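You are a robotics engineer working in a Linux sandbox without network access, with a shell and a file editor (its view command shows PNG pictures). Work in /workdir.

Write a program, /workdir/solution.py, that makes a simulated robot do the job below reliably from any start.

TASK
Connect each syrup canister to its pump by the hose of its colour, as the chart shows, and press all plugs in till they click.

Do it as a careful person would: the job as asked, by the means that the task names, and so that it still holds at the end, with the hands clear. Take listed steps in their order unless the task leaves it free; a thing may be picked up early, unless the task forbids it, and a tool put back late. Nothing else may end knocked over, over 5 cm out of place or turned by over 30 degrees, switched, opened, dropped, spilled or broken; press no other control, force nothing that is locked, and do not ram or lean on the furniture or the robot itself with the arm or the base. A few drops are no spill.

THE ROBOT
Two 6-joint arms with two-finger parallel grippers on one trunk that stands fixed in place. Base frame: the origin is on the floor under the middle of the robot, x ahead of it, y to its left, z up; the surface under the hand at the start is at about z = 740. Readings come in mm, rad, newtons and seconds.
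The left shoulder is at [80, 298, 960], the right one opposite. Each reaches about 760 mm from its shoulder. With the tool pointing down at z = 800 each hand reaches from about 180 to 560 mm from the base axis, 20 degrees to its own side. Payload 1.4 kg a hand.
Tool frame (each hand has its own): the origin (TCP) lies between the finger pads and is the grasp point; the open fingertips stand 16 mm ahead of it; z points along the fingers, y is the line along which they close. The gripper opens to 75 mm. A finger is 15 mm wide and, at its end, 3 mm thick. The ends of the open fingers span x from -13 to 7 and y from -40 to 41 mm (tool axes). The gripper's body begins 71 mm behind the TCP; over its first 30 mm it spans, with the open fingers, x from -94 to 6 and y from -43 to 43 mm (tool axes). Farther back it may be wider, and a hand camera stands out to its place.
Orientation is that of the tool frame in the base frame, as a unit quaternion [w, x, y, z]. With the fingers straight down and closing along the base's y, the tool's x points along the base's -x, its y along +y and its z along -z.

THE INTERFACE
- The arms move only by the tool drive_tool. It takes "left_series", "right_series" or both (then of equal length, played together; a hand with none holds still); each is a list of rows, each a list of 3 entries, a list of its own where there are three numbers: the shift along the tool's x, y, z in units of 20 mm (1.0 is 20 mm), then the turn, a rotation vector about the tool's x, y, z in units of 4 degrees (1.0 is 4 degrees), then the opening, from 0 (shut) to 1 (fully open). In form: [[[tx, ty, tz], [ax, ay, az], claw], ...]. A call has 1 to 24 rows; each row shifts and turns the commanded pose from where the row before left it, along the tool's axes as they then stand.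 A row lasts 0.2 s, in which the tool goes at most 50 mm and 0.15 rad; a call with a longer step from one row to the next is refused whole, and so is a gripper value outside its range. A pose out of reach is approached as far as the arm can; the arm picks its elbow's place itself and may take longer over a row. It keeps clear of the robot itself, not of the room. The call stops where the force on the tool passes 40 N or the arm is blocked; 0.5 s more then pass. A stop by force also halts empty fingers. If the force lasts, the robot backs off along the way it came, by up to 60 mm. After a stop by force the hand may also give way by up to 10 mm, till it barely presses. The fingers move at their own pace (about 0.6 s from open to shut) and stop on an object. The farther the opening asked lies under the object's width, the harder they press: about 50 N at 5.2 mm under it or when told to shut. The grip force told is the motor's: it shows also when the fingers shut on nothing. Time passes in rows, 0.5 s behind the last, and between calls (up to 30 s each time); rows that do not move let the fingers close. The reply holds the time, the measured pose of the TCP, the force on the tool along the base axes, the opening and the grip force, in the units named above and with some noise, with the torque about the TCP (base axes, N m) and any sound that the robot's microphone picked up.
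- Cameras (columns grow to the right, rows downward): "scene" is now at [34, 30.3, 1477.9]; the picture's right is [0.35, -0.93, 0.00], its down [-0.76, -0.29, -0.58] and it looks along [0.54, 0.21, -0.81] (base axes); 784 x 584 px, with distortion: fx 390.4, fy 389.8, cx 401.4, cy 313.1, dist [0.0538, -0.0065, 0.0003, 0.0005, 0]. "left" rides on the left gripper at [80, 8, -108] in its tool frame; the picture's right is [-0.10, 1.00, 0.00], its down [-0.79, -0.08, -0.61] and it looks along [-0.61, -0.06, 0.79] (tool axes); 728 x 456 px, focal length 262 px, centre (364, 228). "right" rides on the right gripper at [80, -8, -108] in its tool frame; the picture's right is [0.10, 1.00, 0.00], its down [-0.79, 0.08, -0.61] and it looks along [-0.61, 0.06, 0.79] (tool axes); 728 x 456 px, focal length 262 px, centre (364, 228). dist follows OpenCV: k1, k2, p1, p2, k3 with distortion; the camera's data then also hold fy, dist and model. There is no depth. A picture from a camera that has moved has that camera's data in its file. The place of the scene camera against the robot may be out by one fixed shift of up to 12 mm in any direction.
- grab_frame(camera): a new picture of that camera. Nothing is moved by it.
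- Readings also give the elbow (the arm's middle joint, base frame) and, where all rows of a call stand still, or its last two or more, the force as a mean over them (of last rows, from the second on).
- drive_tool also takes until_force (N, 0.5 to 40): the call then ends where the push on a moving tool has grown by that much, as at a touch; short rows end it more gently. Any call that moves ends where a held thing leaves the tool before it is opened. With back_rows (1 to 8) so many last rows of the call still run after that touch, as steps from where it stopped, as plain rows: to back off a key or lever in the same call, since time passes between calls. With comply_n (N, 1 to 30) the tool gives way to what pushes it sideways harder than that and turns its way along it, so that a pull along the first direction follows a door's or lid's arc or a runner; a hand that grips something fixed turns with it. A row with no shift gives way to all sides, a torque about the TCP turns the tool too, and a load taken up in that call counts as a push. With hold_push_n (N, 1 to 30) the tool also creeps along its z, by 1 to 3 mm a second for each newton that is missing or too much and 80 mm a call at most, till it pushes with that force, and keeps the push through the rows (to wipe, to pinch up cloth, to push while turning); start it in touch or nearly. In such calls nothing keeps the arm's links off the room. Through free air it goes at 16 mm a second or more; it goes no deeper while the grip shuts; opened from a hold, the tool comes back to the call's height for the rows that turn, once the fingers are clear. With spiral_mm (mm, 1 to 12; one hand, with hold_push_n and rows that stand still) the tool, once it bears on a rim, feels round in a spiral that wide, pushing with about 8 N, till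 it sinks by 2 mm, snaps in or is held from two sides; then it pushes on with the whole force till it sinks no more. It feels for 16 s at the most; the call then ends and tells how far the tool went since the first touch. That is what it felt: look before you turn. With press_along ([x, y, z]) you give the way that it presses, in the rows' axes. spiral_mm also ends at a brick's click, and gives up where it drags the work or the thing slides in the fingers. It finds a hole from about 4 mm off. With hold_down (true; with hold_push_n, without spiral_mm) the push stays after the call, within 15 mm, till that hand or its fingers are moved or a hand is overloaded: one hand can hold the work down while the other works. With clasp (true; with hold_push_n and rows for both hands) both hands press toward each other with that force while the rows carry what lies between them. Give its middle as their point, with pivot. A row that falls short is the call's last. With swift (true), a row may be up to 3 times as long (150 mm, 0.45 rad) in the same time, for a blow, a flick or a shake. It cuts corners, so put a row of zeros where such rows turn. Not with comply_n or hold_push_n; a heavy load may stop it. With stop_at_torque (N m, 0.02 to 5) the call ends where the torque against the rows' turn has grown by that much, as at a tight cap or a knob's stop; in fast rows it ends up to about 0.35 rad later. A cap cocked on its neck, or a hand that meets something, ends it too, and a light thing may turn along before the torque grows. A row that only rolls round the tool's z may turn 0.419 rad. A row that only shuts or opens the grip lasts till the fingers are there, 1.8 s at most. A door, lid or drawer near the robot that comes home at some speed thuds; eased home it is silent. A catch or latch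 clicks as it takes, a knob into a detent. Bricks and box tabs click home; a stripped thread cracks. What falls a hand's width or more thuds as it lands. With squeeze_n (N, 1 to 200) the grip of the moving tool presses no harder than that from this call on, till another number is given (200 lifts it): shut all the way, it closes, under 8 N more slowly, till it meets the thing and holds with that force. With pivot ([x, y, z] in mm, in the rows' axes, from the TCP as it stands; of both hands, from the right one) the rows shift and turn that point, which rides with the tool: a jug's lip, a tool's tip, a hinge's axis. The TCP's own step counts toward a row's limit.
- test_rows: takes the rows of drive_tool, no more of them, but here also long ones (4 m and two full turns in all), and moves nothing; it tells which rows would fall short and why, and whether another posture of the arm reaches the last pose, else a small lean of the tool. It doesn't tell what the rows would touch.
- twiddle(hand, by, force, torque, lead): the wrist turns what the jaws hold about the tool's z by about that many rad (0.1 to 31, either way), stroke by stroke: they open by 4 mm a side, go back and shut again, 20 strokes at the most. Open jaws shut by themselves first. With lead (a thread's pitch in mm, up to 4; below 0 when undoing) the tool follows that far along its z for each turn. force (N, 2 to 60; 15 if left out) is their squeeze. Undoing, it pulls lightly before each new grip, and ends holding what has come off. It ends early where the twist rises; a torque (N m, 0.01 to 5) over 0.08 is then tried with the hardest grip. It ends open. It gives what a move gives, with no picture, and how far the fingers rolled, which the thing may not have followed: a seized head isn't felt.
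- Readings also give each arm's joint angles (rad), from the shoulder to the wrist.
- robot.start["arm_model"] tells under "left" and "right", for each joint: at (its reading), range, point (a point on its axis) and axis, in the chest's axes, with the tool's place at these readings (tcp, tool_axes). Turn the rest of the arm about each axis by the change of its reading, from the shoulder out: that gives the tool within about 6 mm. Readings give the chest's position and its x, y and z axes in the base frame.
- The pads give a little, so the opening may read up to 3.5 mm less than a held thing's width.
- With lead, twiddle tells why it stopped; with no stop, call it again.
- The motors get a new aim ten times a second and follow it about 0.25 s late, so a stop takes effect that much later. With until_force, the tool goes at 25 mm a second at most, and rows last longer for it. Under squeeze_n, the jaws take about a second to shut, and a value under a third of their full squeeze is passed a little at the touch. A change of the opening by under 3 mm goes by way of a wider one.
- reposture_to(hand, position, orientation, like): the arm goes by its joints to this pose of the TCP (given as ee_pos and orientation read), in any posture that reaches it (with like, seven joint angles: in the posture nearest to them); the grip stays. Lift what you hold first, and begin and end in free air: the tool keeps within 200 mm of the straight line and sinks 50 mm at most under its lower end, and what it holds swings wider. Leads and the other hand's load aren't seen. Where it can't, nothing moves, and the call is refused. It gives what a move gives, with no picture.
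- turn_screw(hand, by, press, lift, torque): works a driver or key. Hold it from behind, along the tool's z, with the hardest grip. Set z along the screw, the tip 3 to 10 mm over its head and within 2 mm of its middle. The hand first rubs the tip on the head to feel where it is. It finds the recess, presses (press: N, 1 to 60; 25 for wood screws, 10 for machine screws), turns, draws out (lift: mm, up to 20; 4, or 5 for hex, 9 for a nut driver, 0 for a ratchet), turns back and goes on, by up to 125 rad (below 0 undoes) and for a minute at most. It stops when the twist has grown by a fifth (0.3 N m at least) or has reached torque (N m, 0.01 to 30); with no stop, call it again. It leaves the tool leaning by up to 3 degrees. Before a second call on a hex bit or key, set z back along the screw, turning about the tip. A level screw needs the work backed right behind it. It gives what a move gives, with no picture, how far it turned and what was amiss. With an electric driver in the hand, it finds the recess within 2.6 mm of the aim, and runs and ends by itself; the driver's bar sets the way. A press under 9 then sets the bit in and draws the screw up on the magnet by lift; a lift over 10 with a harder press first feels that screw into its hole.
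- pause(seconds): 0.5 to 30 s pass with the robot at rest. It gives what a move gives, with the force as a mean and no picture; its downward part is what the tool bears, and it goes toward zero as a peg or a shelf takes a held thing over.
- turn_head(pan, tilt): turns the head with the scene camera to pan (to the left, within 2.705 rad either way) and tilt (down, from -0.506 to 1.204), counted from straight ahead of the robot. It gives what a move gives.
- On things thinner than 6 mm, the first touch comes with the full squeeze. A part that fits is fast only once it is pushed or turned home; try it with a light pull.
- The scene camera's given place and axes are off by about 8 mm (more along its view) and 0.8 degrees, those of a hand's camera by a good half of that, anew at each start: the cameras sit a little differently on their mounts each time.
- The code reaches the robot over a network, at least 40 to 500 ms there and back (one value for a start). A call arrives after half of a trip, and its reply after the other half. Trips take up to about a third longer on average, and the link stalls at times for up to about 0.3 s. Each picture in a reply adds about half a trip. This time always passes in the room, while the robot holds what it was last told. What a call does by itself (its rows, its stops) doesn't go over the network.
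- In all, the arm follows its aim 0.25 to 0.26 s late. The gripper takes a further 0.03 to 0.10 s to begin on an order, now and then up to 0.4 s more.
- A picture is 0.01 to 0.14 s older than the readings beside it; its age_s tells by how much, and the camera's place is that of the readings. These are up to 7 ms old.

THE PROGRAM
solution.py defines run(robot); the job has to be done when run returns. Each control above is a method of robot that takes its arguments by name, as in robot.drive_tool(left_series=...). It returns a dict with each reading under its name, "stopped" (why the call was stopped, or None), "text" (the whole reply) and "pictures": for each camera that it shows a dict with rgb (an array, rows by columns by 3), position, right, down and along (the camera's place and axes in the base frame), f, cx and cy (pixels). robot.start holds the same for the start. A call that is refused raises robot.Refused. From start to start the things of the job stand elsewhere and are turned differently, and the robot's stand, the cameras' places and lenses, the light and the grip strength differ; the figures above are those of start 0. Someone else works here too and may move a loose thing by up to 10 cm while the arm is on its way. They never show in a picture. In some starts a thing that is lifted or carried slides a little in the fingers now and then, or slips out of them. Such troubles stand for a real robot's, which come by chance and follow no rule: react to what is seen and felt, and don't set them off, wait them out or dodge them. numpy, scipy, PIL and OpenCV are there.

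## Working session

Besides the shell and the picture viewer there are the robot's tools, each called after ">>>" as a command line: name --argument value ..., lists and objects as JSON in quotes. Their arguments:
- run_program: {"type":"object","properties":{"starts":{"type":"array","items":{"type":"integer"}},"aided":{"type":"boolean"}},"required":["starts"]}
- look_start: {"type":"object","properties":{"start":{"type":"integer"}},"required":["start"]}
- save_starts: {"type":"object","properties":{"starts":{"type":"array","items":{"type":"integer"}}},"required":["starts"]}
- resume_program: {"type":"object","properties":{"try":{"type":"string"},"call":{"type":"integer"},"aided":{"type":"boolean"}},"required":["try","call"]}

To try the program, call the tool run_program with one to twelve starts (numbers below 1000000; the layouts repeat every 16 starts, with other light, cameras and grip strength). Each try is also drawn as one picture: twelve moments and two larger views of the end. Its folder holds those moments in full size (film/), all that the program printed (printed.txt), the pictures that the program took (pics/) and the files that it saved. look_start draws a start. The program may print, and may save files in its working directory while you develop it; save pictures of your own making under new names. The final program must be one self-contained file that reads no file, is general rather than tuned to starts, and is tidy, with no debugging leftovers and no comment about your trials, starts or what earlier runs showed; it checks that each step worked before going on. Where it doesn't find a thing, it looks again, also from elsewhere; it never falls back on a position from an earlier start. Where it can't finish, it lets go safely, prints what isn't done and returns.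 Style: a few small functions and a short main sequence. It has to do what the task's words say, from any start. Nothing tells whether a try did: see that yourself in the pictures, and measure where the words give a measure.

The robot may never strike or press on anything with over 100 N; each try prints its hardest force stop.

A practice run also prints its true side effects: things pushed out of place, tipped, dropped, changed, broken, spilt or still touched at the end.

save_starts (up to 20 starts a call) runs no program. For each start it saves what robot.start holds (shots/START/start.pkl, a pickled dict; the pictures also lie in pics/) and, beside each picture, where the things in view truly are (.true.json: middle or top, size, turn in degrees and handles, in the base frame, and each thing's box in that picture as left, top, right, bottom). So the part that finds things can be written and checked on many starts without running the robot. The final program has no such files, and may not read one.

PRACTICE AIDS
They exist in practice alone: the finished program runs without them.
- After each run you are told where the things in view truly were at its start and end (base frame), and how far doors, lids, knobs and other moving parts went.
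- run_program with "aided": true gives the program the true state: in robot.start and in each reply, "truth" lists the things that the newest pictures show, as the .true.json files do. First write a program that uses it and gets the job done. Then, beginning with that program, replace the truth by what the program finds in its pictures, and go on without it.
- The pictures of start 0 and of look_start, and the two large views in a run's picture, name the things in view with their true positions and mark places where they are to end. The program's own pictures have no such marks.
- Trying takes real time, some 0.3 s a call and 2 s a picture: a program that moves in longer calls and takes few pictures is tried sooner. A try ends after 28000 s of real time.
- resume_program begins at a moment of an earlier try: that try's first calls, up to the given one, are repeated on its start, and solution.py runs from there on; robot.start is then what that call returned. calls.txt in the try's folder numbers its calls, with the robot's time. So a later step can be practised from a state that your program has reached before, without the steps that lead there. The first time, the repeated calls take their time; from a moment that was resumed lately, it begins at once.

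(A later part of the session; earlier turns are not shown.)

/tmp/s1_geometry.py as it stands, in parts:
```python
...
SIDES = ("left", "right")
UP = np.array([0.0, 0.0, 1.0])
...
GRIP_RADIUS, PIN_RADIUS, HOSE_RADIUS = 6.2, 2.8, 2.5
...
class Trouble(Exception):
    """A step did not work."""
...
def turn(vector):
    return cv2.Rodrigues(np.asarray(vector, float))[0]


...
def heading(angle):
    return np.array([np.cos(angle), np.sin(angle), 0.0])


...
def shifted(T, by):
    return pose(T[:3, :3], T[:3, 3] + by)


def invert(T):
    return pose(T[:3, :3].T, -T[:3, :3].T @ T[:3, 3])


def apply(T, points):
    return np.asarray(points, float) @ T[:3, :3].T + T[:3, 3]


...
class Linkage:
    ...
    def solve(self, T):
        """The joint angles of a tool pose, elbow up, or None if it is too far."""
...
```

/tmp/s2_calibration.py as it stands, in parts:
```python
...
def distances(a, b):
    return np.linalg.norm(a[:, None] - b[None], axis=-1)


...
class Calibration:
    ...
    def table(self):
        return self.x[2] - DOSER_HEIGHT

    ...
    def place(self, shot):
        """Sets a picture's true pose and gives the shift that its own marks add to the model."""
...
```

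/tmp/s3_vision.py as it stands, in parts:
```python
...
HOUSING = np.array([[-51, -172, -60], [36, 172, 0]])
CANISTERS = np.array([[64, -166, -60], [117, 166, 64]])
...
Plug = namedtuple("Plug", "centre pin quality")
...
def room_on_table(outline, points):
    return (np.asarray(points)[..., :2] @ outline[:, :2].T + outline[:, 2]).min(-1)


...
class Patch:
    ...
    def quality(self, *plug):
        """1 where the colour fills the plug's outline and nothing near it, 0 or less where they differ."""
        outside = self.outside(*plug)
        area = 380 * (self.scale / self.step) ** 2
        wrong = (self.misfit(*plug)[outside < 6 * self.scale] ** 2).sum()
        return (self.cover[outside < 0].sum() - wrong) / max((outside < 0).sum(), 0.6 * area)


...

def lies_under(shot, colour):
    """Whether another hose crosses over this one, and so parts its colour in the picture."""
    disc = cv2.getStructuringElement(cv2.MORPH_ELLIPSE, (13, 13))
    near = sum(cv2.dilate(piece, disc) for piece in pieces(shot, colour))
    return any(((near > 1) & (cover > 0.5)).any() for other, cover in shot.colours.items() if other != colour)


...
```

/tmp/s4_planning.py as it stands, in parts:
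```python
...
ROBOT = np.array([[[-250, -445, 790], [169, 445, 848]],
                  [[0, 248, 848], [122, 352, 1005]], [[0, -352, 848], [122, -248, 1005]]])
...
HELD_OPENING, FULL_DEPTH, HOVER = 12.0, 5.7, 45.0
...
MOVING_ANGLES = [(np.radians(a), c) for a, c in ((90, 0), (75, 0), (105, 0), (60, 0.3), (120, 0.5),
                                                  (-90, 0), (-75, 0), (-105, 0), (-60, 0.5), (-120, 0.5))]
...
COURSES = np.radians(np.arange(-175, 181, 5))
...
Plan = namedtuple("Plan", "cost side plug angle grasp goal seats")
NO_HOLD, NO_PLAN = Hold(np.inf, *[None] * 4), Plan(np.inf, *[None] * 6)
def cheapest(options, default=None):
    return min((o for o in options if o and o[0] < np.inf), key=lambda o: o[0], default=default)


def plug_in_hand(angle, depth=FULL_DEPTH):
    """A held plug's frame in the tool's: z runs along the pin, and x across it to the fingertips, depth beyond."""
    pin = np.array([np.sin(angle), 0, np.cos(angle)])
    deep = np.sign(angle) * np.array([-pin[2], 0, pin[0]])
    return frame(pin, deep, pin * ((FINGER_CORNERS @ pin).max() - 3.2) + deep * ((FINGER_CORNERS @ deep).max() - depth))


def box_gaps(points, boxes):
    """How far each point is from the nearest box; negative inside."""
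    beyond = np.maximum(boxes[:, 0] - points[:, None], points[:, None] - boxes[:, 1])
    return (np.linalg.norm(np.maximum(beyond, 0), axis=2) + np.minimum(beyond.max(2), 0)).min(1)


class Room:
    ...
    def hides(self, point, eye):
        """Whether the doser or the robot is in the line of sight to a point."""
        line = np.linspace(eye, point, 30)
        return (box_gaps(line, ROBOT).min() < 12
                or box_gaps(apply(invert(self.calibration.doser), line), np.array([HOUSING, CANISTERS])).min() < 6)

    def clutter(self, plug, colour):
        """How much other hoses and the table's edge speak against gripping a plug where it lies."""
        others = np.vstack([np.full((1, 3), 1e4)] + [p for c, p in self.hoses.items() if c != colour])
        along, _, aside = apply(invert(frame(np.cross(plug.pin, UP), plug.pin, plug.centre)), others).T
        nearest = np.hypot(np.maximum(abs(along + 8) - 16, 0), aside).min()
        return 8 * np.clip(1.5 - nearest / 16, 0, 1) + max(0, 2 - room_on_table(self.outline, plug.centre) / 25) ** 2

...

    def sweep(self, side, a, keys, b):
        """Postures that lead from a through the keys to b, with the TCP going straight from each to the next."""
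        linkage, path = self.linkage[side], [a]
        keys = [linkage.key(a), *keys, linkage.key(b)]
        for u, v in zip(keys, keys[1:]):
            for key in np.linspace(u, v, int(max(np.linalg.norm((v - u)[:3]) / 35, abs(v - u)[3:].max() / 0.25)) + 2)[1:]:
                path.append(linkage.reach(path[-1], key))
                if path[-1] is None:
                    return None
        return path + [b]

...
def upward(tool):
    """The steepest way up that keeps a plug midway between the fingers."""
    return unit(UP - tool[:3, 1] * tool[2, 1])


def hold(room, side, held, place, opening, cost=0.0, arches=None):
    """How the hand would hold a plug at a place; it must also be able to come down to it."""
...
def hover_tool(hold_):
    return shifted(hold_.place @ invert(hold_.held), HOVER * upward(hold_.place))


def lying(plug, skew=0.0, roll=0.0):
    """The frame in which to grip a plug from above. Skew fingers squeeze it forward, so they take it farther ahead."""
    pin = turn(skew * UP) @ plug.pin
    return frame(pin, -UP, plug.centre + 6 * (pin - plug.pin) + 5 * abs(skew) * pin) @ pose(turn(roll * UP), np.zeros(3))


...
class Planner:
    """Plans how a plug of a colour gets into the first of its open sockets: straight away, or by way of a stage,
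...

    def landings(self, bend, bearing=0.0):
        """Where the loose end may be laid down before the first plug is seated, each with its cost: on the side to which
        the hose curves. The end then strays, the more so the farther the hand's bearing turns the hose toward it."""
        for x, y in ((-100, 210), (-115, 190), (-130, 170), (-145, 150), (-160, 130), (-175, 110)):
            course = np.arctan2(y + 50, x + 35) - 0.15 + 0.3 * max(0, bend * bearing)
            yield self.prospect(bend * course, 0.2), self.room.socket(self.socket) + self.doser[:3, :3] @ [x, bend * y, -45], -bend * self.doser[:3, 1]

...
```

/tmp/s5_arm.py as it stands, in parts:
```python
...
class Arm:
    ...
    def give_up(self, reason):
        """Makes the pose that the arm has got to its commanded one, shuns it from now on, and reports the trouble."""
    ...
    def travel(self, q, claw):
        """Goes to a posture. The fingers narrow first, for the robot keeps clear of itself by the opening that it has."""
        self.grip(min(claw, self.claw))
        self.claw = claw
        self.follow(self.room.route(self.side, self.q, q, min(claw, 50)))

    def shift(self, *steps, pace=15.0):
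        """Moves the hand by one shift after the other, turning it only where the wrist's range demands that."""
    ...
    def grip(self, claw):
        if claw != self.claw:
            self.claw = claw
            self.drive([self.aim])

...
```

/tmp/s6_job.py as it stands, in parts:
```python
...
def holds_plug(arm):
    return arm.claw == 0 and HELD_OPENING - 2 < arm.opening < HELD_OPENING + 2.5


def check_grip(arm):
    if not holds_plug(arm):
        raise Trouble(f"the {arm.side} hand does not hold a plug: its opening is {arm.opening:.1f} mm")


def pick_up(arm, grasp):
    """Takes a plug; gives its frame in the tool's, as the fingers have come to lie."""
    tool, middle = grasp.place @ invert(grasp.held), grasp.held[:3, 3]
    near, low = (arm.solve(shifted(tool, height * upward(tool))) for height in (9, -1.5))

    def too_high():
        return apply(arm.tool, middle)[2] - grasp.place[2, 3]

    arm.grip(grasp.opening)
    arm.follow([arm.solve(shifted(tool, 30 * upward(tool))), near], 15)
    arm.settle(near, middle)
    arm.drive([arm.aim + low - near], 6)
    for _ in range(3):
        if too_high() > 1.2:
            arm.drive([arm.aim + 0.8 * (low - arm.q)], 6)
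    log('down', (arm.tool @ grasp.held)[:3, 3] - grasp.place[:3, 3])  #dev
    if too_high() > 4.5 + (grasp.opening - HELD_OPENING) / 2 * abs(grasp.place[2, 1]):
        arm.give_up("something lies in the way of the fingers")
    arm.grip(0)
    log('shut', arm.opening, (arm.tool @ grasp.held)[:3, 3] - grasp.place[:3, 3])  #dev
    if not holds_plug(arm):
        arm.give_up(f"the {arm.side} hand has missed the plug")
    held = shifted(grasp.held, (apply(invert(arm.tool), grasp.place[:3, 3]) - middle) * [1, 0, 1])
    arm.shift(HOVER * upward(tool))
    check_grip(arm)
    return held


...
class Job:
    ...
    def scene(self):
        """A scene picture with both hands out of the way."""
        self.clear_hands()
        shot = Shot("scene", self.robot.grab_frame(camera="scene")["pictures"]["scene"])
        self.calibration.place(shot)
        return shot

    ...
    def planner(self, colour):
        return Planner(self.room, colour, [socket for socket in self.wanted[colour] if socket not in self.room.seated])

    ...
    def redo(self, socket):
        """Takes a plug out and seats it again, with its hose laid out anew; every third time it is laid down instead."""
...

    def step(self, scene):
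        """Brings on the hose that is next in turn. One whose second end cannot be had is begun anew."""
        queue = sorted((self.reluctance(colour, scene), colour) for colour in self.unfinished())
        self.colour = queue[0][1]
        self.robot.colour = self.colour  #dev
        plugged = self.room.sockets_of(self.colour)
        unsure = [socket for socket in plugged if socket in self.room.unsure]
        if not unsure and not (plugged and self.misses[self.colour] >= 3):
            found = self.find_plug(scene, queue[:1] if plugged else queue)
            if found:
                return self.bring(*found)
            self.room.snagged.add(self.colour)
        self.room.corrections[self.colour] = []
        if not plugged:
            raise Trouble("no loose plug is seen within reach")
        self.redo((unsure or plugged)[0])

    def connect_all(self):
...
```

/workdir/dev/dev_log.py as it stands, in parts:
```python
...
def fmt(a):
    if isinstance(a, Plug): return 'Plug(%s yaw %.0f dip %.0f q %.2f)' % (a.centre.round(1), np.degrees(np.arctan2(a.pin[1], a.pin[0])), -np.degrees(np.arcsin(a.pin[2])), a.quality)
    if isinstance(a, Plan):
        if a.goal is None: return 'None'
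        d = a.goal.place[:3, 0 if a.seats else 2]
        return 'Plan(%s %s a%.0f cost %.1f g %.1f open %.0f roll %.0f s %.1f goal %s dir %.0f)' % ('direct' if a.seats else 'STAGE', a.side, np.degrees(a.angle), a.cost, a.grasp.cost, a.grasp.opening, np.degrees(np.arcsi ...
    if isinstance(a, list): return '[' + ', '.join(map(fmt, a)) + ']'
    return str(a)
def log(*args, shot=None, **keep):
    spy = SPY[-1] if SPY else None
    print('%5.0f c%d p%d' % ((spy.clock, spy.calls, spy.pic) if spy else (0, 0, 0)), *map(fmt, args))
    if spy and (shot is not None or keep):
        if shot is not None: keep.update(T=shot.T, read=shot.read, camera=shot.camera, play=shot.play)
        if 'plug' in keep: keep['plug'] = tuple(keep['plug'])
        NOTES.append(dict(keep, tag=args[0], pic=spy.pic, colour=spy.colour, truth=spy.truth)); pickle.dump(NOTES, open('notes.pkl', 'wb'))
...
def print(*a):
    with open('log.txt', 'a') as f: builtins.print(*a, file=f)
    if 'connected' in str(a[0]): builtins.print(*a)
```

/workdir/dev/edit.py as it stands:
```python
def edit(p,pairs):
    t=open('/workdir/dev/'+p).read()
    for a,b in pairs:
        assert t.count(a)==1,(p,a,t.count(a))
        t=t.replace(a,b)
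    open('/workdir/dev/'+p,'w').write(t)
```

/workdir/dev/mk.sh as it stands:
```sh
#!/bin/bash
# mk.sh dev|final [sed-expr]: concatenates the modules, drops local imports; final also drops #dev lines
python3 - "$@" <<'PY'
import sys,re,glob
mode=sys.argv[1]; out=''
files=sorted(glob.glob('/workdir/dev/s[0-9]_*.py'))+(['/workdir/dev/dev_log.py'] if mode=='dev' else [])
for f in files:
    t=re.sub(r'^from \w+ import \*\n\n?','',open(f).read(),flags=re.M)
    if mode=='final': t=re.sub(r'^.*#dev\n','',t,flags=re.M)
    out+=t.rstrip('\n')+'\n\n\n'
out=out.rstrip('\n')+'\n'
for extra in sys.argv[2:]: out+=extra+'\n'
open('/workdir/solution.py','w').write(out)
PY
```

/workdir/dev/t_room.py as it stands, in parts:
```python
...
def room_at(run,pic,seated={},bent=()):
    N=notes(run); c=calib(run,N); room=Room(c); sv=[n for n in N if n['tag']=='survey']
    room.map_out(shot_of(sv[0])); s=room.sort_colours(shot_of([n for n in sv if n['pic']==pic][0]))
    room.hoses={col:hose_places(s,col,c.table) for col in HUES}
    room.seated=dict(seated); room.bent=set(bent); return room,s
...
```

View /tmp/r60.png

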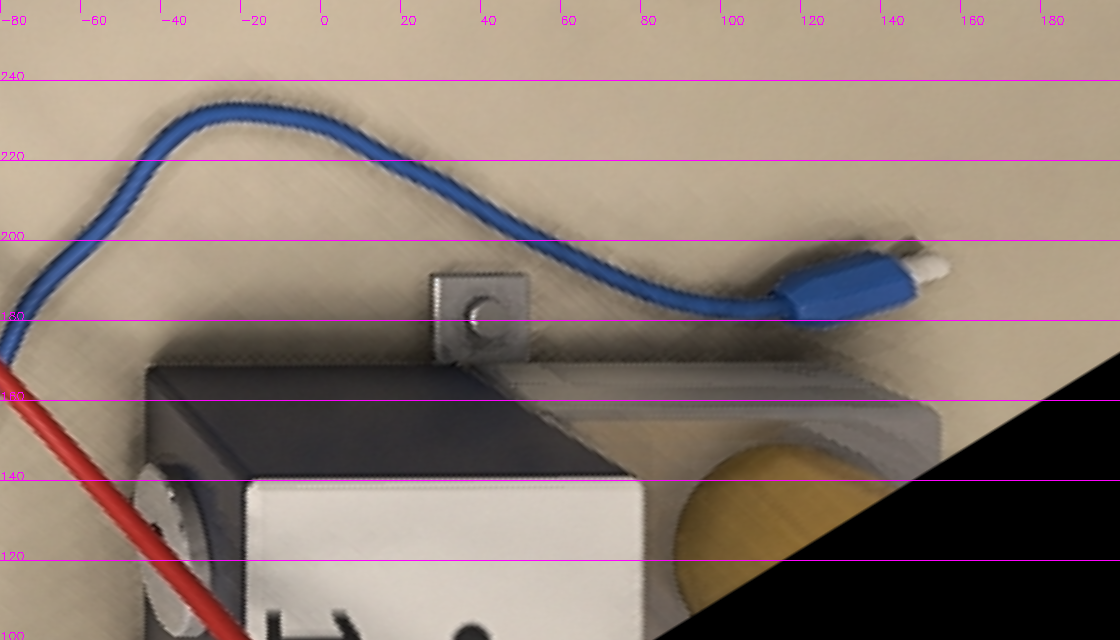

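```bash
cd /workdir/dev; cat > e1.py <<'E'
from edit import edit
edit('s3_vision.py',[('''def lies_under(shot, colour):''','''def stretches(points):
    """Short pieces of a hose that lies at these points, each as if it were a plug; a straight one has a high quality."""
    found = []
    for point in points:
        if all(np.linalg.norm(point - other.centre) > 25 for other in found):
            near = points[np.linalg.norm(points - point, axis=1) < 16]
            spreads, axes = np.linalg.eigh(np.cov(near.T, bias=True) + np.diag([1, 1, 0]))
            found.append(Plug(near.mean(0), axes[:, 2], 1 - spreads[1] / spreads[2]))
    return found


def lies_under(shot, colour):''')])
edit('s4_planning.py',[('''    def sweep(self, side, a, keys, b):''','''    def crowding(self, points):
        """How near a hose at these points is to the doser, the chart, the robot, the table's edge and the end of reach."""
        things = box_gaps(apply(invert(self.calibration.doser), points), np.array([HOUSING, CANISTERS, self.chart]))
        reach = 620 - distances(points, np.array([linkage.base for linkage in self.linkage.values()])).min(1)
        gaps = [things, box_gaps(points + 70 * UP, ROBOT), room_on_table(self.outline, points), reach]
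        return np.exp(-np.array(gaps) / 50).sum(0).mean()

    def sweep(self, side, a, keys, b):'''),
('''    def landings(self, bend, bearing=0.0):''','''    def dragging(self, eye):
        """The plan that takes a hose by a stretch that lies on the table, and draws it out into the open."""
        best, room, points = NO_PLAN, self.room, self.room.hoses[self.colour]
        lying_free = [s for s in stretches(points) if s.quality > 0.6 and not room.hides(s.centre, eye)]
        shifts = sorted(((15 * room.crowding(points + 100 * heading(way)), way) for way in COURSES[::4] if lying_free))[:6]
        for stretch, side, (angle, cost) in itertools.product(lying_free, SIDES, MOVING_ANGLES):
            cost += room.clutter(stretch, self.colour) + np.linalg.norm(stretch.centre - points.mean(0)) / 50
            grasp = hold(room, side, plug_in_hand(angle, 4), lying(stretch), 40, cost)
            for crowding, way in shifts:
                if grasp.cost + crowding < best.cost:
                    goal = hold(room, side, grasp.held, shifted(grasp.place, 100 * heading(way)), 26)
                    best = cheapest([best, Plan(grasp.cost + crowding + goal.cost, side, stretch, angle, grasp, goal, False)], best)
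        return best

    def landings(self, bend, bearing=0.0):''')])
edit('s6_job.py',[('''def pick_up(arm, grasp):
    """Takes a plug; gives its frame in the tool's, as the fingers have come to lie."""
    tool, middle''','''def close_on(arm, grasp):
    """Comes down from the hover, and shuts the fingers."""
    tool, middle'''),
('''    if not holds_plug(arm):
        arm.give_up(f"the {arm.side} hand has missed the plug")
    held = shifted(grasp.held, (apply(invert(arm.tool), grasp.place[:3, 3]) - middle) * [1, 0, 1])
    arm.shift(HOVER * upward(tool))
    check_grip(arm)
    return held
''','''

def pick_up(arm, grasp):
    """Takes a plug; gives its frame in the tool's, as the fingers have come to lie."""
    close_on(arm, grasp)
    if not holds_plug(arm):
        arm.give_up(f"the {arm.side} hand has missed the plug")
    held = shifted(grasp.held, (apply(invert(arm.tool), grasp.place[:3, 3]) - grasp.held[:3, 3]) * [1, 0, 1])
    arm.shift(HOVER * upward(grasp.place))
    check_grip(arm)
    return held


def drag(arm, plan):
    """Takes a hose by a stretch of it, and draws it over the table."""
    arm.travel(arm.solve(hover_tool(plan.grasp)), plan.grasp.opening)
    close_on(arm, plan.grasp)
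    if arm.opening < HOSE_RADIUS / 2:
        arm.give_up(f"the {arm.side} hand has missed the hose")
    arm.shift(15 * UP, plan.goal.place[:3, 3] - plan.grasp.place[:3, 3], -10 * UP)
    arm.grip(28)
'''),
('''    def step(self, scene):
        """Brings on the hose that is next in turn. One whose second end cannot be had is begun anew."""''','''    def draw_out(self, scene):
        plan = self.planner(self.colour).dragging(scene.T[:3, 3])
        log('DRAG', self.colour, plan, plan.goal and (plan.goal.place - plan.grasp.place)[:3, 3].round())  #dev
        self.misses[self.colour] = 0
        if plan.cost == np.inf:
            raise Trouble(f"neither the {self.colour} hose nor a plug of it is seen within reach")
        drag(self.arms[plan.side], plan)
        self.failures[self.colour] += 1

    def step(self, scene):
        """Brings on the hose that is next in turn. If its loose plugs cannot be had, it is begun anew or drawn out."""'''),
('''        if not unsure and not (plugged and self.misses[self.colour] >= 3):''','''        if not unsure and self.misses[self.colour] < 3:'''),
('''            self.room.snagged.add(self.colour)
        self.room.corrections[self.colour] = []
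        if not plugged:
            raise Trouble("no loose plug is seen within reach")
        self.redo((unsure or plugged)[0])
''','''            if plugged:
                self.room.snagged.add(self.colour)
        self.room.corrections[self.colour] = []
        if plugged:
            self.redo((unsure or plugged)[0])
        else:
            self.draw_out(scene)
''')])
E
python3 e1.py; cat > t_n5.py <<'E'
from t_room import *
W=dict(yellow=(2, 6), orange=(0, 7), green=(4, 8), red=(1, 9), blue=(5, 10), purple=(3, 11))
for run,pic in (('025_start25',47),('025_start21',49)):
    room,s=room_at(run,pic); print(room.outline.round(2))
    for col in W:
        t=time.time(); p=Planner(room,col,list(W[col])).dragging(s.T[:3,3]); print(col,fmt(p),p.goal and (p.goal.place-p.grasp.place)[:3,3].round(),round(time.time()-t,1))
E
python3 t_n5.py; cat res.sh resume2.py
```

```text
[[   0.     -1.    785.  ]
 [   0.97   -0.25   16.03]
 [   1.      0.04 -165.35]
 [  -0.02    1.    457.92]
 [  -1.      0.03  819.38]
 [  -1.      0.    815.  ]
 [  -0.93   -0.37 1038.97]]
yellow Plan(STAGE left a90 cost 3.4 g 0.7 open 40 roll 0 s 0.0 goal [353. 615.] dir 135) [  9. 100.   0.] 0.2
orange Plan(STAGE right a90 cost 3.9 g 0.9 open 40 roll 0 s 0.0 goal [ 414. -220.] dir 166) [  9. 100.   0.] 0.2
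green Plan(STAGE right a90 cost 3.8 g 1.0 open 40 roll -0 s 0.0 goal [ 352. -203.] dir 137) [ 26. -97.   0.] 0.3
red Plan(STAGE left a90 cost 5.0 g 1.0 open 40 roll 0 s 0.0 goal [353. 542.] dir -136) [ 26. -97.   0.] 0.2
blue Plan(STAGE left a90 cost 6.7 g 1.1 open 40 roll -0 s 0.0 goal [338. 472.] dir -127) [42. 91.  0.] 0.1
purple Plan(STAGE right a90 cost 3.2 g 0.9 open 40 roll 0 s 0.0 goal [ 401. -284.] dir 151) [ 82. -57.   0.] 0.3
[[  -0.02   -1.    698.32]
 [   0.97   -0.23    8.3 ]
 [   1.     -0.01 -129.74]
 [   0.      1.    550.  ]
 [  -1.      0.02  808.84]]
yellow Plan(STAGE left a90 cost 4.8 g 1.4 open 40 roll 0 s 0.0 goal [389. 539.] dir 136) [42. 91.  0.] 0.3
orange Plan(STAGE right a90 cost 3.3 g 0.9 open 40 roll 0 s 0.0 goal [ 402. -289.] dir 153) [42. 91.  0.] 0.3
green Plan(STAGE right a90 cost 3.4 g 1.5 open 40 roll -0 s 0.0 goal [ 501. -283.] dir -127) [  -9. -100.    0.] 0.3
red Plan(STAGE left a90 cost 4.9 g 0.9 open 40 roll 0 s 0.0 goal [316. 604.] dir -136) [-26.  97.   0.] 0.1
blue Plan(STAGE left a90 cost 6.0 g 0.9 open 40 roll 0 s 0.0 goal [333. 485.] dir -144) [42. 91.  0.] 0.2
purple Plan(STAGE right a90 cost 2.9 g 0.9 open 40 roll 0 s 0.0 goal [ 354. -339.] dir 137) [ 26. -97.   0.] 0.3
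#!/bin/bash
# res.sh RUN PIC COLOURS STEPS [MISSES WATCH]
cd /workdir/dev; S=$(grep " p$2 survey" ../runs/$1/log.txt | head -1 | sed 's/.*survey //; s/} .*/}/')
./mk.sh dev "MOST_STEPS=$4" "RUN='$1'; SEATED=$S; ONLY='$3'.split(','); MISSES=${5:-0}; WATCH=${6:-0}"; cat resume1.py resume2.py >> ../solution.py; echo $S
def run(robot):
    job = rebuilt(robot, RUN, int(RUN.split('start')[1]) % 16, SEATED)
    def learn(shot):
        job.calibration.match(shot); job.calibration.place(shot); return True
    job.calibration.learn = learn
    outline = job.room.outline; job.room.map_out(job.scene()); job.room.outline = outline
    job.wanted = {c: job.wanted[c] for c in ONLY}
    log('chart', cal=job.calibration.x.copy(), outline=outline)
    if MISSES: job.misses[ONLY[0]] = 3
    job.connect_all(); job.clear_hands(); job.report()
_follow = Arm.follow
def follow(self, path, pace=40.0):
    if WATCH and pace == 28 and path:
        z = [self.linkage.tool(q)[2, 3] for q in path]; top = [i for i in range(len(z)) if z[i] > max(z) - 8]
        for a, b in zip([0, top[0], top[-1]], [top[0], top[-1], len(path) - 1]):
            _follow(self, path[a:b + 1], pace); self.robot.grab_frame(camera='scene'); log('watch', self.tool[:3, 3])
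    else: _follow(self, path, pace)
Arm.follow = follow
```

```bash
cd /workdir; dev/mk.sh dev "MOST_STEPS=30"; python3 -c "import ast;ast.parse(open('solution.py').read())"
```

```text
(no output)
```

>>> run_program --starts '[41,53,57,69]'

```text
start 41: the program ran to its end; ended at 1962 s after 925 calls; force stops 0; side effects: none; picture: runs/029_start41/film.png
truly, at the start (base frame, mm): yellow hose middle [317.0, 495.0, 743.0]; yellow hose plug middle [460.0, 456.0, 746.0], turned -90.0 degrees; orange hose middle [433.0, -285.0, 743.0]; orange hose plug middle [285.0, -282.0, 746.0], turned -76.0 degrees; orange hose plug middle [561.0, -212.0, 746.0], turned -76.0 degrees; green hose middle [374.0, -84.0, 743.0]; green hose plug middle [248.0, -7.0, 746.0], turned -106.0 degrees; green hose plug middle [522.0, -86.0, 746.0], turned -106.0 degrees; red hose middle [370.0, 615.0, 743.0]; red hose plug middle [517.0, 594.0, 746.0], turned -83.0 degrees; blue hose middle [339.0, 362.0, 743.0]; blue hose plug middle [212.0, 285.0, 746.0], turned -74.0 degrees; blue hose plug middle [486.0, 363.0, 746.0], turned -74.0 degrees; purple hose middle [359.0, -199.0, 743.0]; purple hose plug middle [217.0, -158.0, 746.0], turned -91.0 degrees; purple hose plug middle [502.0, -161.0, 746.0], turned -91.0 degrees
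truly, at the end (base frame, mm): yellow hose middle [420.0, 223.0, 877.0]; yellow hose plug middle [399.0, 297.0, 818.0], turned -108.0 degrees; yellow hose plug middle [355.0, 198.0, 808.0], turned -161.0 degrees; orange hose middle [433.0, 313.0, 888.0]; orange hose plug middle [346.0, 320.0, 811.0], turned 4.0 degrees; orange hose plug middle [445.0, 254.0, 876.0], turned -1.0 degrees; green hose middle [389.0, 169.0, 862.0]; green hose plug middle [355.0, 86.0, 808.0], turned -101.0 degrees; green hose plug middle [445.0, 198.0, 874.0], turned 37.0 degrees; red hose middle [414.0, 171.0, 874.0]; red hose plug middle [355.0, 254.0, 808.0], turned -38.0 degrees; red hose plug middle [445.0, 142.0, 873.0], turned 170.0 degrees; blue hose middle [339.0, 362.0, 743.0]; blue hose plug middle [212.0, 285.0, 746.0], turned -74.0 degrees; purple hose middle [391.0, 58.0, 854.0]; purple hose plug middle [355.0, 142.0, 808.0], turned -84.0 degrees
not connected: yellow, orange, blue

start 53: the program ran to its end; ended at 1280 s after 570 calls; force stops 0; side effects: none; picture: runs/029_start53/film.png
truly, at the start (base frame, mm): yellow hose middle [318.0, 426.0, 743.0]; yellow hose plug middle [176.0, 386.0, 746.0], turned -90.0 degrees; yellow hose plug middle [462.0, 389.0, 746.0], turned -90.0 degrees; orange hose middle [405.0, -350.0, 743.0]; orange hose plug middle [261.0, -316.0, 746.0], turned -88.0 degrees; orange hose plug middle [545.0, -305.0, 746.0], turned -88.0 degrees; green hose middle [454.0, -214.0, 743.0]; green hose plug middle [306.0, -211.0, 746.0], turned -76.0 degrees; green hose plug middle [582.0, -141.0, 746.0], turned -76.0 degrees; red hose middle [395.0, 495.0, 743.0]; red hose plug middle [250.0, 465.0, 746.0], turned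 -93.0 degrees; red hose plug middle [535.0, 447.0, 746.0], turned -93.0 degrees; blue hose middle [336.0, 377.0, 743.0]; blue hose plug middle [198.0, 325.0, 746.0], turned -85.0 degrees; blue hose plug middle [482.0, 352.0, 746.0], turned -85.0 degrees; purple hose middle [379.0, -224.0, 750.0]
truly, at the end (base frame, mm): yellow hose middle [415.0, 145.0, 896.0]; yellow hose plug middle [446.0, 210.0, 873.0], turned -103.0 degrees; yellow hose plug middle [355.0, 98.0, 808.0], turned 109.0 degrees; orange hose middle [445.0, 177.0, 875.0]; orange hose plug middle [355.0, 210.0, 808.0], turned -47.0 degrees; orange hose plug middle [446.0, 154.0, 873.0], turned -11.0 degrees; green hose middle [405.0, 57.0, 887.0]; green hose plug middle [355.0, -14.0, 808.0], turned -97.0 degrees; green hose plug middle [445.0, 98.0, 873.0], turned 35.0 degrees; red hose middle [410.0, 87.0, 890.0]; red hose plug middle [355.0, 154.0, 808.0], turned -37.0 degrees; red hose plug middle [445.0, 42.0, 874.0], turned 161.0 degrees; blue hose middle [429.0, -15.0, 876.0]; blue hose plug middle [355.0, -70.0, 809.0], turned -47.0 degrees; blue hose plug middle [445.0, -14.0, 873.0], turned -149.0 degrees; purple hose middle [397.0, -11.0, 875.0]
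all six hoses are connected, and all plugs have clicked

start 57: the program ran to its end; ended at 1471 s after 598 calls; force stops 0; side effects: none; picture: runs/029_start57/film.png
truly, at the start (base frame, mm): yellow hose middle [317.0, 495.0, 743.0]; yellow hose plug middle [459.0, 456.0, 746.0], turned -90.0 degrees; orange hose middle [433.0, -285.0, 743.0]; orange hose plug middle [285.0, -282.0, 746.0], turned -76.0 degrees; orange hose plug middle [561.0, -211.0, 746.0], turned -76.0 degrees; green hose middle [374.0, -84.0, 743.0]; green hose plug middle [248.0, -7.0, 746.0], turned -106.0 degrees; green hose plug middle [522.0, -86.0, 746.0], turned -106.0 degrees; red hose middle [370.0, 615.0, 743.0]; red hose plug middle [234.0, 558.0, 746.0], turned -83.0 degrees; red hose plug middle [516.0, 594.0, 746.0], turned -83.0 degrees; blue hose middle [339.0, 362.0, 743.0]; blue hose plug middle [212.0, 286.0, 746.0], turned -74.0 degrees; blue hose plug middle [486.0, 363.0, 746.0], turned -74.0 degrees; purple hose middle [359.0, -199.0, 743.0]; purple hose plug middle [217.0, -158.0, 746.0], turned -91.0 degrees
truly, at the end (base frame, mm): yellow hose middle [427.0, 261.0, 877.0]; yellow hose plug middle [445.0, 310.0, 873.0], turned -68.0 degrees; yellow hose plug middle [355.0, 198.0, 808.0], turned 142.0 degrees; orange hose middle [444.0, 285.0, 887.0]; orange hose plug middle [355.0, 310.0, 808.0], turned -37.0 degrees; orange hose plug middle [445.0, 254.0, 873.0], turned -17.0 degrees; green hose middle [433.0, 128.0, 895.0]; green hose plug middle [355.0, 86.0, 808.0], turned -44.0 degrees; green hose plug middle [445.0, 198.0, 873.0], turned 33.0 degrees; red hose middle [417.0, 179.0, 879.0]; red hose plug middle [355.0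, 254.0, 808.0], turned -27.0 degrees; red hose plug middle [445.0, 142.0, 873.0], turned 158.0 degrees; blue hose middle [339.0, 362.0, 743.0]; blue hose plug middle [212.0, 286.0, 746.0], turned -74.0 degrees; purple hose middle [440.0, 98.0, 887.0]; purple hose plug middle [355.0, 142.0, 808.0], turned -48.0 degrees
not connected: blue

start 69: the program ran to its end; ended at 1152 s after 476 calls; force stops 0; side effects: none; picture: runs/029_start69/film.png
truly, at the start (base frame, mm): yellow hose middle [318.0, 426.0, 743.0]; yellow hose plug middle [176.0, 386.0, 746.0], turned -90.0 degrees; yellow hose plug middle [462.0, 389.0, 746.0], turned -90.0 degrees; orange hose middle [405.0, -350.0, 743.0]; orange hose plug middle [261.0, -316.0, 746.0], turned -88.0 degrees; orange hose plug middle [545.0, -305.0, 746.0], turned -88.0 degrees; green hose middle [454.0, -214.0, 743.0]; green hose plug middle [306.0, -211.0, 746.0], turned -76.0 degrees; green hose plug middle [582.0, -141.0, 746.0], turned -76.0 degrees; red hose middle [395.0, 495.0, 743.0]; red hose plug middle [250.0, 465.0, 746.0], turned -93.0 degrees; red hose plug middle [535.0, 447.0, 746.0], turned -93.0 degrees; blue hose middle [336.0, 377.0, 743.0]; blue hose plug middle [198.0, 325.0, 746.0], turned -85.0 degrees; blue hose plug middle [482.0, 352.0, 746.0], turned -85.0 degrees; purple hose middle [379.0, -224.0, 750.0]
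truly, at the end (base frame, mm): yellow hose middle [419.0, 148.0, 897.0]; yellow hose plug middle [445.0, 210.0, 873.0], turned -131.0 degrees; yellow hose plug middle [355.0, 98.0, 808.0], turned 112.0 degrees; orange hose middle [445.0, 175.0, 873.0]; orange hose plug middle [355.0, 210.0, 808.0], turned -47.0 degrees; orange hose plug middle [445.0, 154.0, 873.0], turned -27.0 degrees; green hose middle [407.0, 58.0, 886.0]; green hose plug middle [355.0, -14.0, 808.0], turned -98.0 degrees; green hose plug middle [445.0, 98.0, 874.0], turned 42.0 degrees; red hose middle [413.0, 82.0, 886.0]; red hose plug middle [355.0, 154.0, 808.0], turned -39.0 degrees; red hose plug middle [445.0, 42.0, 873.0], turned 159.0 degrees; blue hose middle [426.0, -19.0, 876.0]; blue hose plug middle [355.0, -70.0, 808.0], turned -47.0 degrees; blue hose plug middle [445.0, -14.0, 873.0], turned -158.0 degrees; purple hose middle [405.0, -3.0, 874.0]
all six hoses are connected, and all plugs have clicked
```

```bash
cd /workdir; python3 dev/ev.py 029 | grep -v "probes [1-4] F[0-9]* OK$" | cut -c1-220
```

```text
===== 029_start41
280s p137 purple 11 AGAIN Plug([ 368. -126.9 755.1] yaw -100 dip 50 q 0.76) 0.458415 [ 366 -128 756] yaw -86 dip 55 q 0.87 direct left a55 1.0 g 1.0 roll 26 dir -0 o11.9 h162 m2 out-0.5 probes 5 F16 OK
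558s p279 orange 7 [225 123 755 ] yaw -102 dip 48 q 0.83 direct left a44 2.3 g 0.6 roll 0 dir -30 o11.1 h295 m2 out0.0  -> the plug does not click
 -> the orange plug is laid down again
 -> a purple plug has come out of its socket
754s p374 purple 3  -> no purple plug lies where one was expected
775s p381 yellow 6  -> the left hand cannot take the yellow plug as it lies
803s p389 purple 3  -> no purple plug lies where one was expected
832s p399 yellow 6  -> no yellow plug lies where one was expected
865s p411 purple 3  -> no purple plug lies where one was expected
916s p426 yellow 6 AGAIN Plug([319.5 177.8 816.7] yaw 118 dip 9 q 0.84) 0.19966414510  -> no yellow plug lies where one was expected
 UNPLUG purple 11 9 Plan(direct right a55 cost 3.8 g 1.2 open 26 rol  -> !! drive_tool None ['heard: pop']
h454 m1 out-0.75  -> the pin does not find the socket
 -> the right arm cannot reach that pose
 UNPLUG yellow 2 -74 Plan(direct right a55 cost 7.2 g 0.4 open 26 ro  -> !! drive_tool None ['heard: pop']
h531 m2 out-1.0 probes 22 F11 OK
1147s p547 yellow 6  -> no yellow plug lies where one was expected
 UNPLUG yellow 2 28 Plan(direct left a55 cost 4.7 g 2.2 open 26 roll  -> !! drive_tool None ['heard: pop']
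 -> !! drive_tool None ["left hand out of reach, approached as far as the arm can: row 4 (row 4: the arm would meet the robot's body; short by 5.0 mm and 0.017 rad)"]
 -> the left arm was stopped: left hand out of reach, approached as far as the arm can: row 4 (row 4: the arm would meet the robot's body; short by 5.0 mm and 0.017 rad)
 -> a orange plug has come out of its socket
 UNPLUG orange 0 9 Plan(direct left a55 cost 4.4 g 0.5 open 26 roll  -> !! drive_tool None ['heard: pop']
 SHORT [ 1.21 -0.81 1.79 1.51 2.47 0.75] [ 1.22 -0.84 1.73 1.  -> the left arm fell 25 mm short
 -> the left arm cannot reach that pose
 -> !! drive_tool None ['heard: thud']
1324s p614 yellow 6  -> no yellow plug lies where one was expected
1372s p629 yellow 6 
1387s p637 orange 0 AGAIN Plug([334.2 318.4 810.6] yaw -91 dip 31 q 0.67) 0.8782533192 [334 318 810] yaw -91 dip 30 q 0.85 direct left a55 0.2 g 0.0 roll -0 dir -40 o0.0  -> the left hand has missed the plug
1431s p658 purple 3  -> the right hand cannot take the purple plug as it lies
1458s p664 orange 0  -> no orange plug lies where one was expected
1480s p669 purple 3 AGAIN Plug([328.6 -26.4 753.5] yaw 84 dip 38 q 0.86) 0.09208704150 [327 -25 754] yaw 80 dip 40 q 0.87 direct right a55 2.3 g 1.4 roll -36 dir 30 o11.7 h689 m3 out-0.75  -> the pin does not find the so
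 -> !! drive_tool stopped in row 24 (right hand): the held thing left the tool; the commanded pose is now the measured one ['heard: thud', 'stopped in row 24 (right hand): th
 -> the right arm was stopped: stopped in row 24 (right hand): the held thing left the tool; the commanded pose is now the measured one
1666s p758 purple 3 [369 -67 746] yaw 152 dip -4 q 0.84 direct right a70 1.6 g 0.0 roll 0 dir 30 o11.5  -> !! drive_tool None ['heard: pop']
h776 m2 out0.0  -> the plug does not click
 -> the purple plug is laid down again
1851s p859 purple 11 [292 -93 747] yaw 162 dip 17 q 0.86 direct right a75 0.2 g 0.0 roll 0 dir 30 o12.1 h875 m0 out-6.75 STRAIGHTEN [ 7.37 -1.12 3.75] probes 7 F22 OK
 -> not connected: yellow, orange, blue
===== 029_start53
 -> !! drive_tool None ["right hand out of reach, approached as far as the arm can: row 3 (row 3: the arm would meet the robot's body; short by 6.0 mm and 0.017 rad)"]
 -> the right arm was stopped: right hand out of reach, approached as far as the arm can: row 3 (row 3: the arm would meet the robot's body; short by 6.0 mm and 0.017 rad)
395s p166 purple 3 [ 237 -147 747] yaw 161 dip -1 q 0.85 direct right a55 0.8 g 0.6 roll -0 dir -31 o11.9 h181 m6 out1.75 STRAIGHTEN [ 9.2 -1.36 5.87] probes 7 F19 OK
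676s p304 yellow 2  -> the left hand cannot take the yellow plug as it lies
805s p358 yellow 2 [451 384 746 ] yaw -2 dip -3 q 0.82 STAGE left a-60 6.6 g 0.0  roll -0  dir -91 o12.0 
 UNPLUG yellow 2 -77 Plan(direct left a50 cost 4.2 g 0.7 open 26 rol  -> !! drive_tool None ['heard: pop']
 -> !! drive_tool None ["left hand out of reach, approached as far as the arm can: row 3 (row 3: the arm would meet the robot's body; short by 10.0 mm and 0.035 rad)"]
 -> the left arm was stopped: left hand out of reach, approached as far as the arm can: row 3 (row 3: the arm would meet the robot's body; short by 10.0 mm and 0.035 rad)
969s p434 yellow 6 AGAIN Plug([ 416. -139.5 754.8] yaw -85 dip 37 q 0.78) 0.3213216  -> no yellow plug lies where one was expected
 UNPLUG yellow 2 -70 Plan(direct right a65 cost 4.8 g 0.1 open 26 ro  -> !! drive_tool None ['heard: pop']
h467 m0 out1.25  -> !! drive_tool None ["right hand out of reach, approached as far as the arm can: row 8 (row 8: the arm would meet the robot's body; short by 4.0 mm and 0.017 rad)"]
 -> the right arm was stopped: right hand out of reach, approached as far as the arm can: row 8 (row 8: the arm would meet the robot's body; short by 4.0 mm and 0.017 rad)
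 -> the yellow plug is laid down again
1081s p480 yellow 2 [ 203 -258 748] yaw -170 dip 13 q 0.84 direct right a65 3.9 g 0.8 roll 0 dir 9 o12.6  -> !! drive_tool None ["right hand out of reach, approached as far as the arm can: row 7 (row 7: the arm would mee
 -> the right arm was stopped: right hand out of reach, approached as far as the arm can: row 7 (row 7: the arm would meet the robot's body; short by 11.0 mm and 0.07 rad)
 -> the yellow plug is laid down again
 DRAG yellow Plan(STAGE right a90 cost 2.4 g 0.8 open 40 roll 0 s  [ 203 -258  748] yaw -170 dip 13 q 0.84 direct right a65 3.9 g 0.8  roll 0  dir 9 o3.5 
 -> all six hoses are connected, and all plugs have clicked
===== 029_start57
262s p124 purple 11 AGAIN Plug([ 349.9 -124.5 754.6] yaw -110 dip 48 q 0.75) 0.397184 [ 347 -124 756] yaw -90 dip 54 q 0.86 direct left a65 3.3 g 1.3 roll 27 dir -0 o11.8 h141 m1 out1.25 probes 7 F19 OK
350s p172 green 4 [238 -7 745] yaw 162 dip -3 q 0.87 direct right a60 2.3 g 1.4 roll -13 dir -20 o12.6 h189 m3 out3.0  -> !! drive_tool None ["right hand out of reach, approached as far as the arm can: row 2 (row 2: the 
 -> the right arm was stopped: right hand out of reach, approached as far as the arm can: row 2 (row 2: the arm would meet the robot's body; short by 6.0 mm and 0.017 rad)
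 -> the green plug is laid down again
766s p361 orange 7 [264 80 757] yaw -76 dip 55 q 0.84 direct right a65 5.0 g 0.7 roll 14 dir 20 o12.5 h376 m1 out0.25  -> !! drive_tool stopped in row 2 (right hand): the arm was blocked; the commanded pose is now the me
 -> the right arm was stopped: stopped in row 2 (right hand): the arm was blocked; the commanded pose is now the measured one
 -> !! drive_tool stopped in row 4 (right hand): the arm was blocked; the commanded pose is now the measured one ['stopped in row 4 (right hand): the arm was blocked; the com
 -> the right arm was stopped: stopped in row 4 (right hand): the arm was blocked; the commanded pose is now the measured one
 UNPLUG orange 7 29 Plan(direct left a55 cost 3.8 g 1.9 open 26 roll  -> !! drive_tool None ['heard: pop']
896s p423 blue 5  -> no blue plug lies where one was expected
 DRAG blue None None  -> neither the blue hose nor a plug of it is seen within reach
975s p448 blue 5  -> the left hand cannot take the blue plug as it lies
1027s p463 blue 5  -> no blue plug lies where one was expected
 DRAG blue None None  -> neither the blue hose nor a plug of it is seen within reach
1079s p480 blue 5  -> no blue plug lies where one was expected
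1125s p494 blue 5  -> the left hand cannot take the blue plug as it lies
 DRAG blue None None  -> neither the blue hose nor a plug of it is seen within reach
1186s p510 blue 5  -> no blue plug lies where one was expected
1228s p524 blue 5  -> the left hand cannot take the blue plug as it lies
 DRAG blue None None  -> neither the blue hose nor a plug of it is seen within reach
1261s p535 blue 5  -> the left hand cannot take the blue plug as it lies
1317s p550 blue 5  -> no blue plug lies where one was expected
 DRAG blue None None  -> neither the blue hose nor a plug of it is seen within reach
1363s p565 blue 5  -> the left hand cannot take the blue plug as it lies
1420s p580 blue 5  -> no blue plug lies where one was expected
 DRAG blue None None  -> neither the blue hose nor a plug of it is seen within reach
1454s p592 blue 5  -> the left hand cannot take the blue plug as it lies
 -> not connected: blue
===== 029_start69
191s p76 blue 10  -> the right hand cannot take the blue plug as it lies
274s p108 purple 3 [ 234 -148 746] yaw 161 dip 2 q 0.88 direct right a55 0.3 g 0.2 roll 0 dir -31 o11.8 h124 m6 out-0.25 STRAIGHTEN [11.07 -1.85 4.79] probes 7 F19 OK
449s p188 green 4 [ 287 -213 746] yaw -169 dip 1 q 0.87 direct right a60 1.3 g 0.0 roll 0 dir -31 o11.8 h201 m1 out-0.25 probes 5 F13 OK
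663s p280 orange 7  -> the left hand cannot take the orange plug as it lies
717s p292 orange 7  AGAIN Plug([270.5 -35.6 758.4] yaw -112 dip 56 q 0.77) 0.973012666 [270 -35 758] yaw -113 dip 55 q 0.82 STAGE left a-60 10.1 g 2.0  roll 0  dir -116 o12.5 
853s p352 yellow 2  -> the left hand cannot take the yellow plug as it lies
982s p405 yellow 2 [450 385 745] yaw -2 dip -2 q 0.81 STAGE left a-60 6.6 g 0.0  roll 0  dir -91 o11.7 
 -> all six hoses are connected, and all plugs have clicked
```

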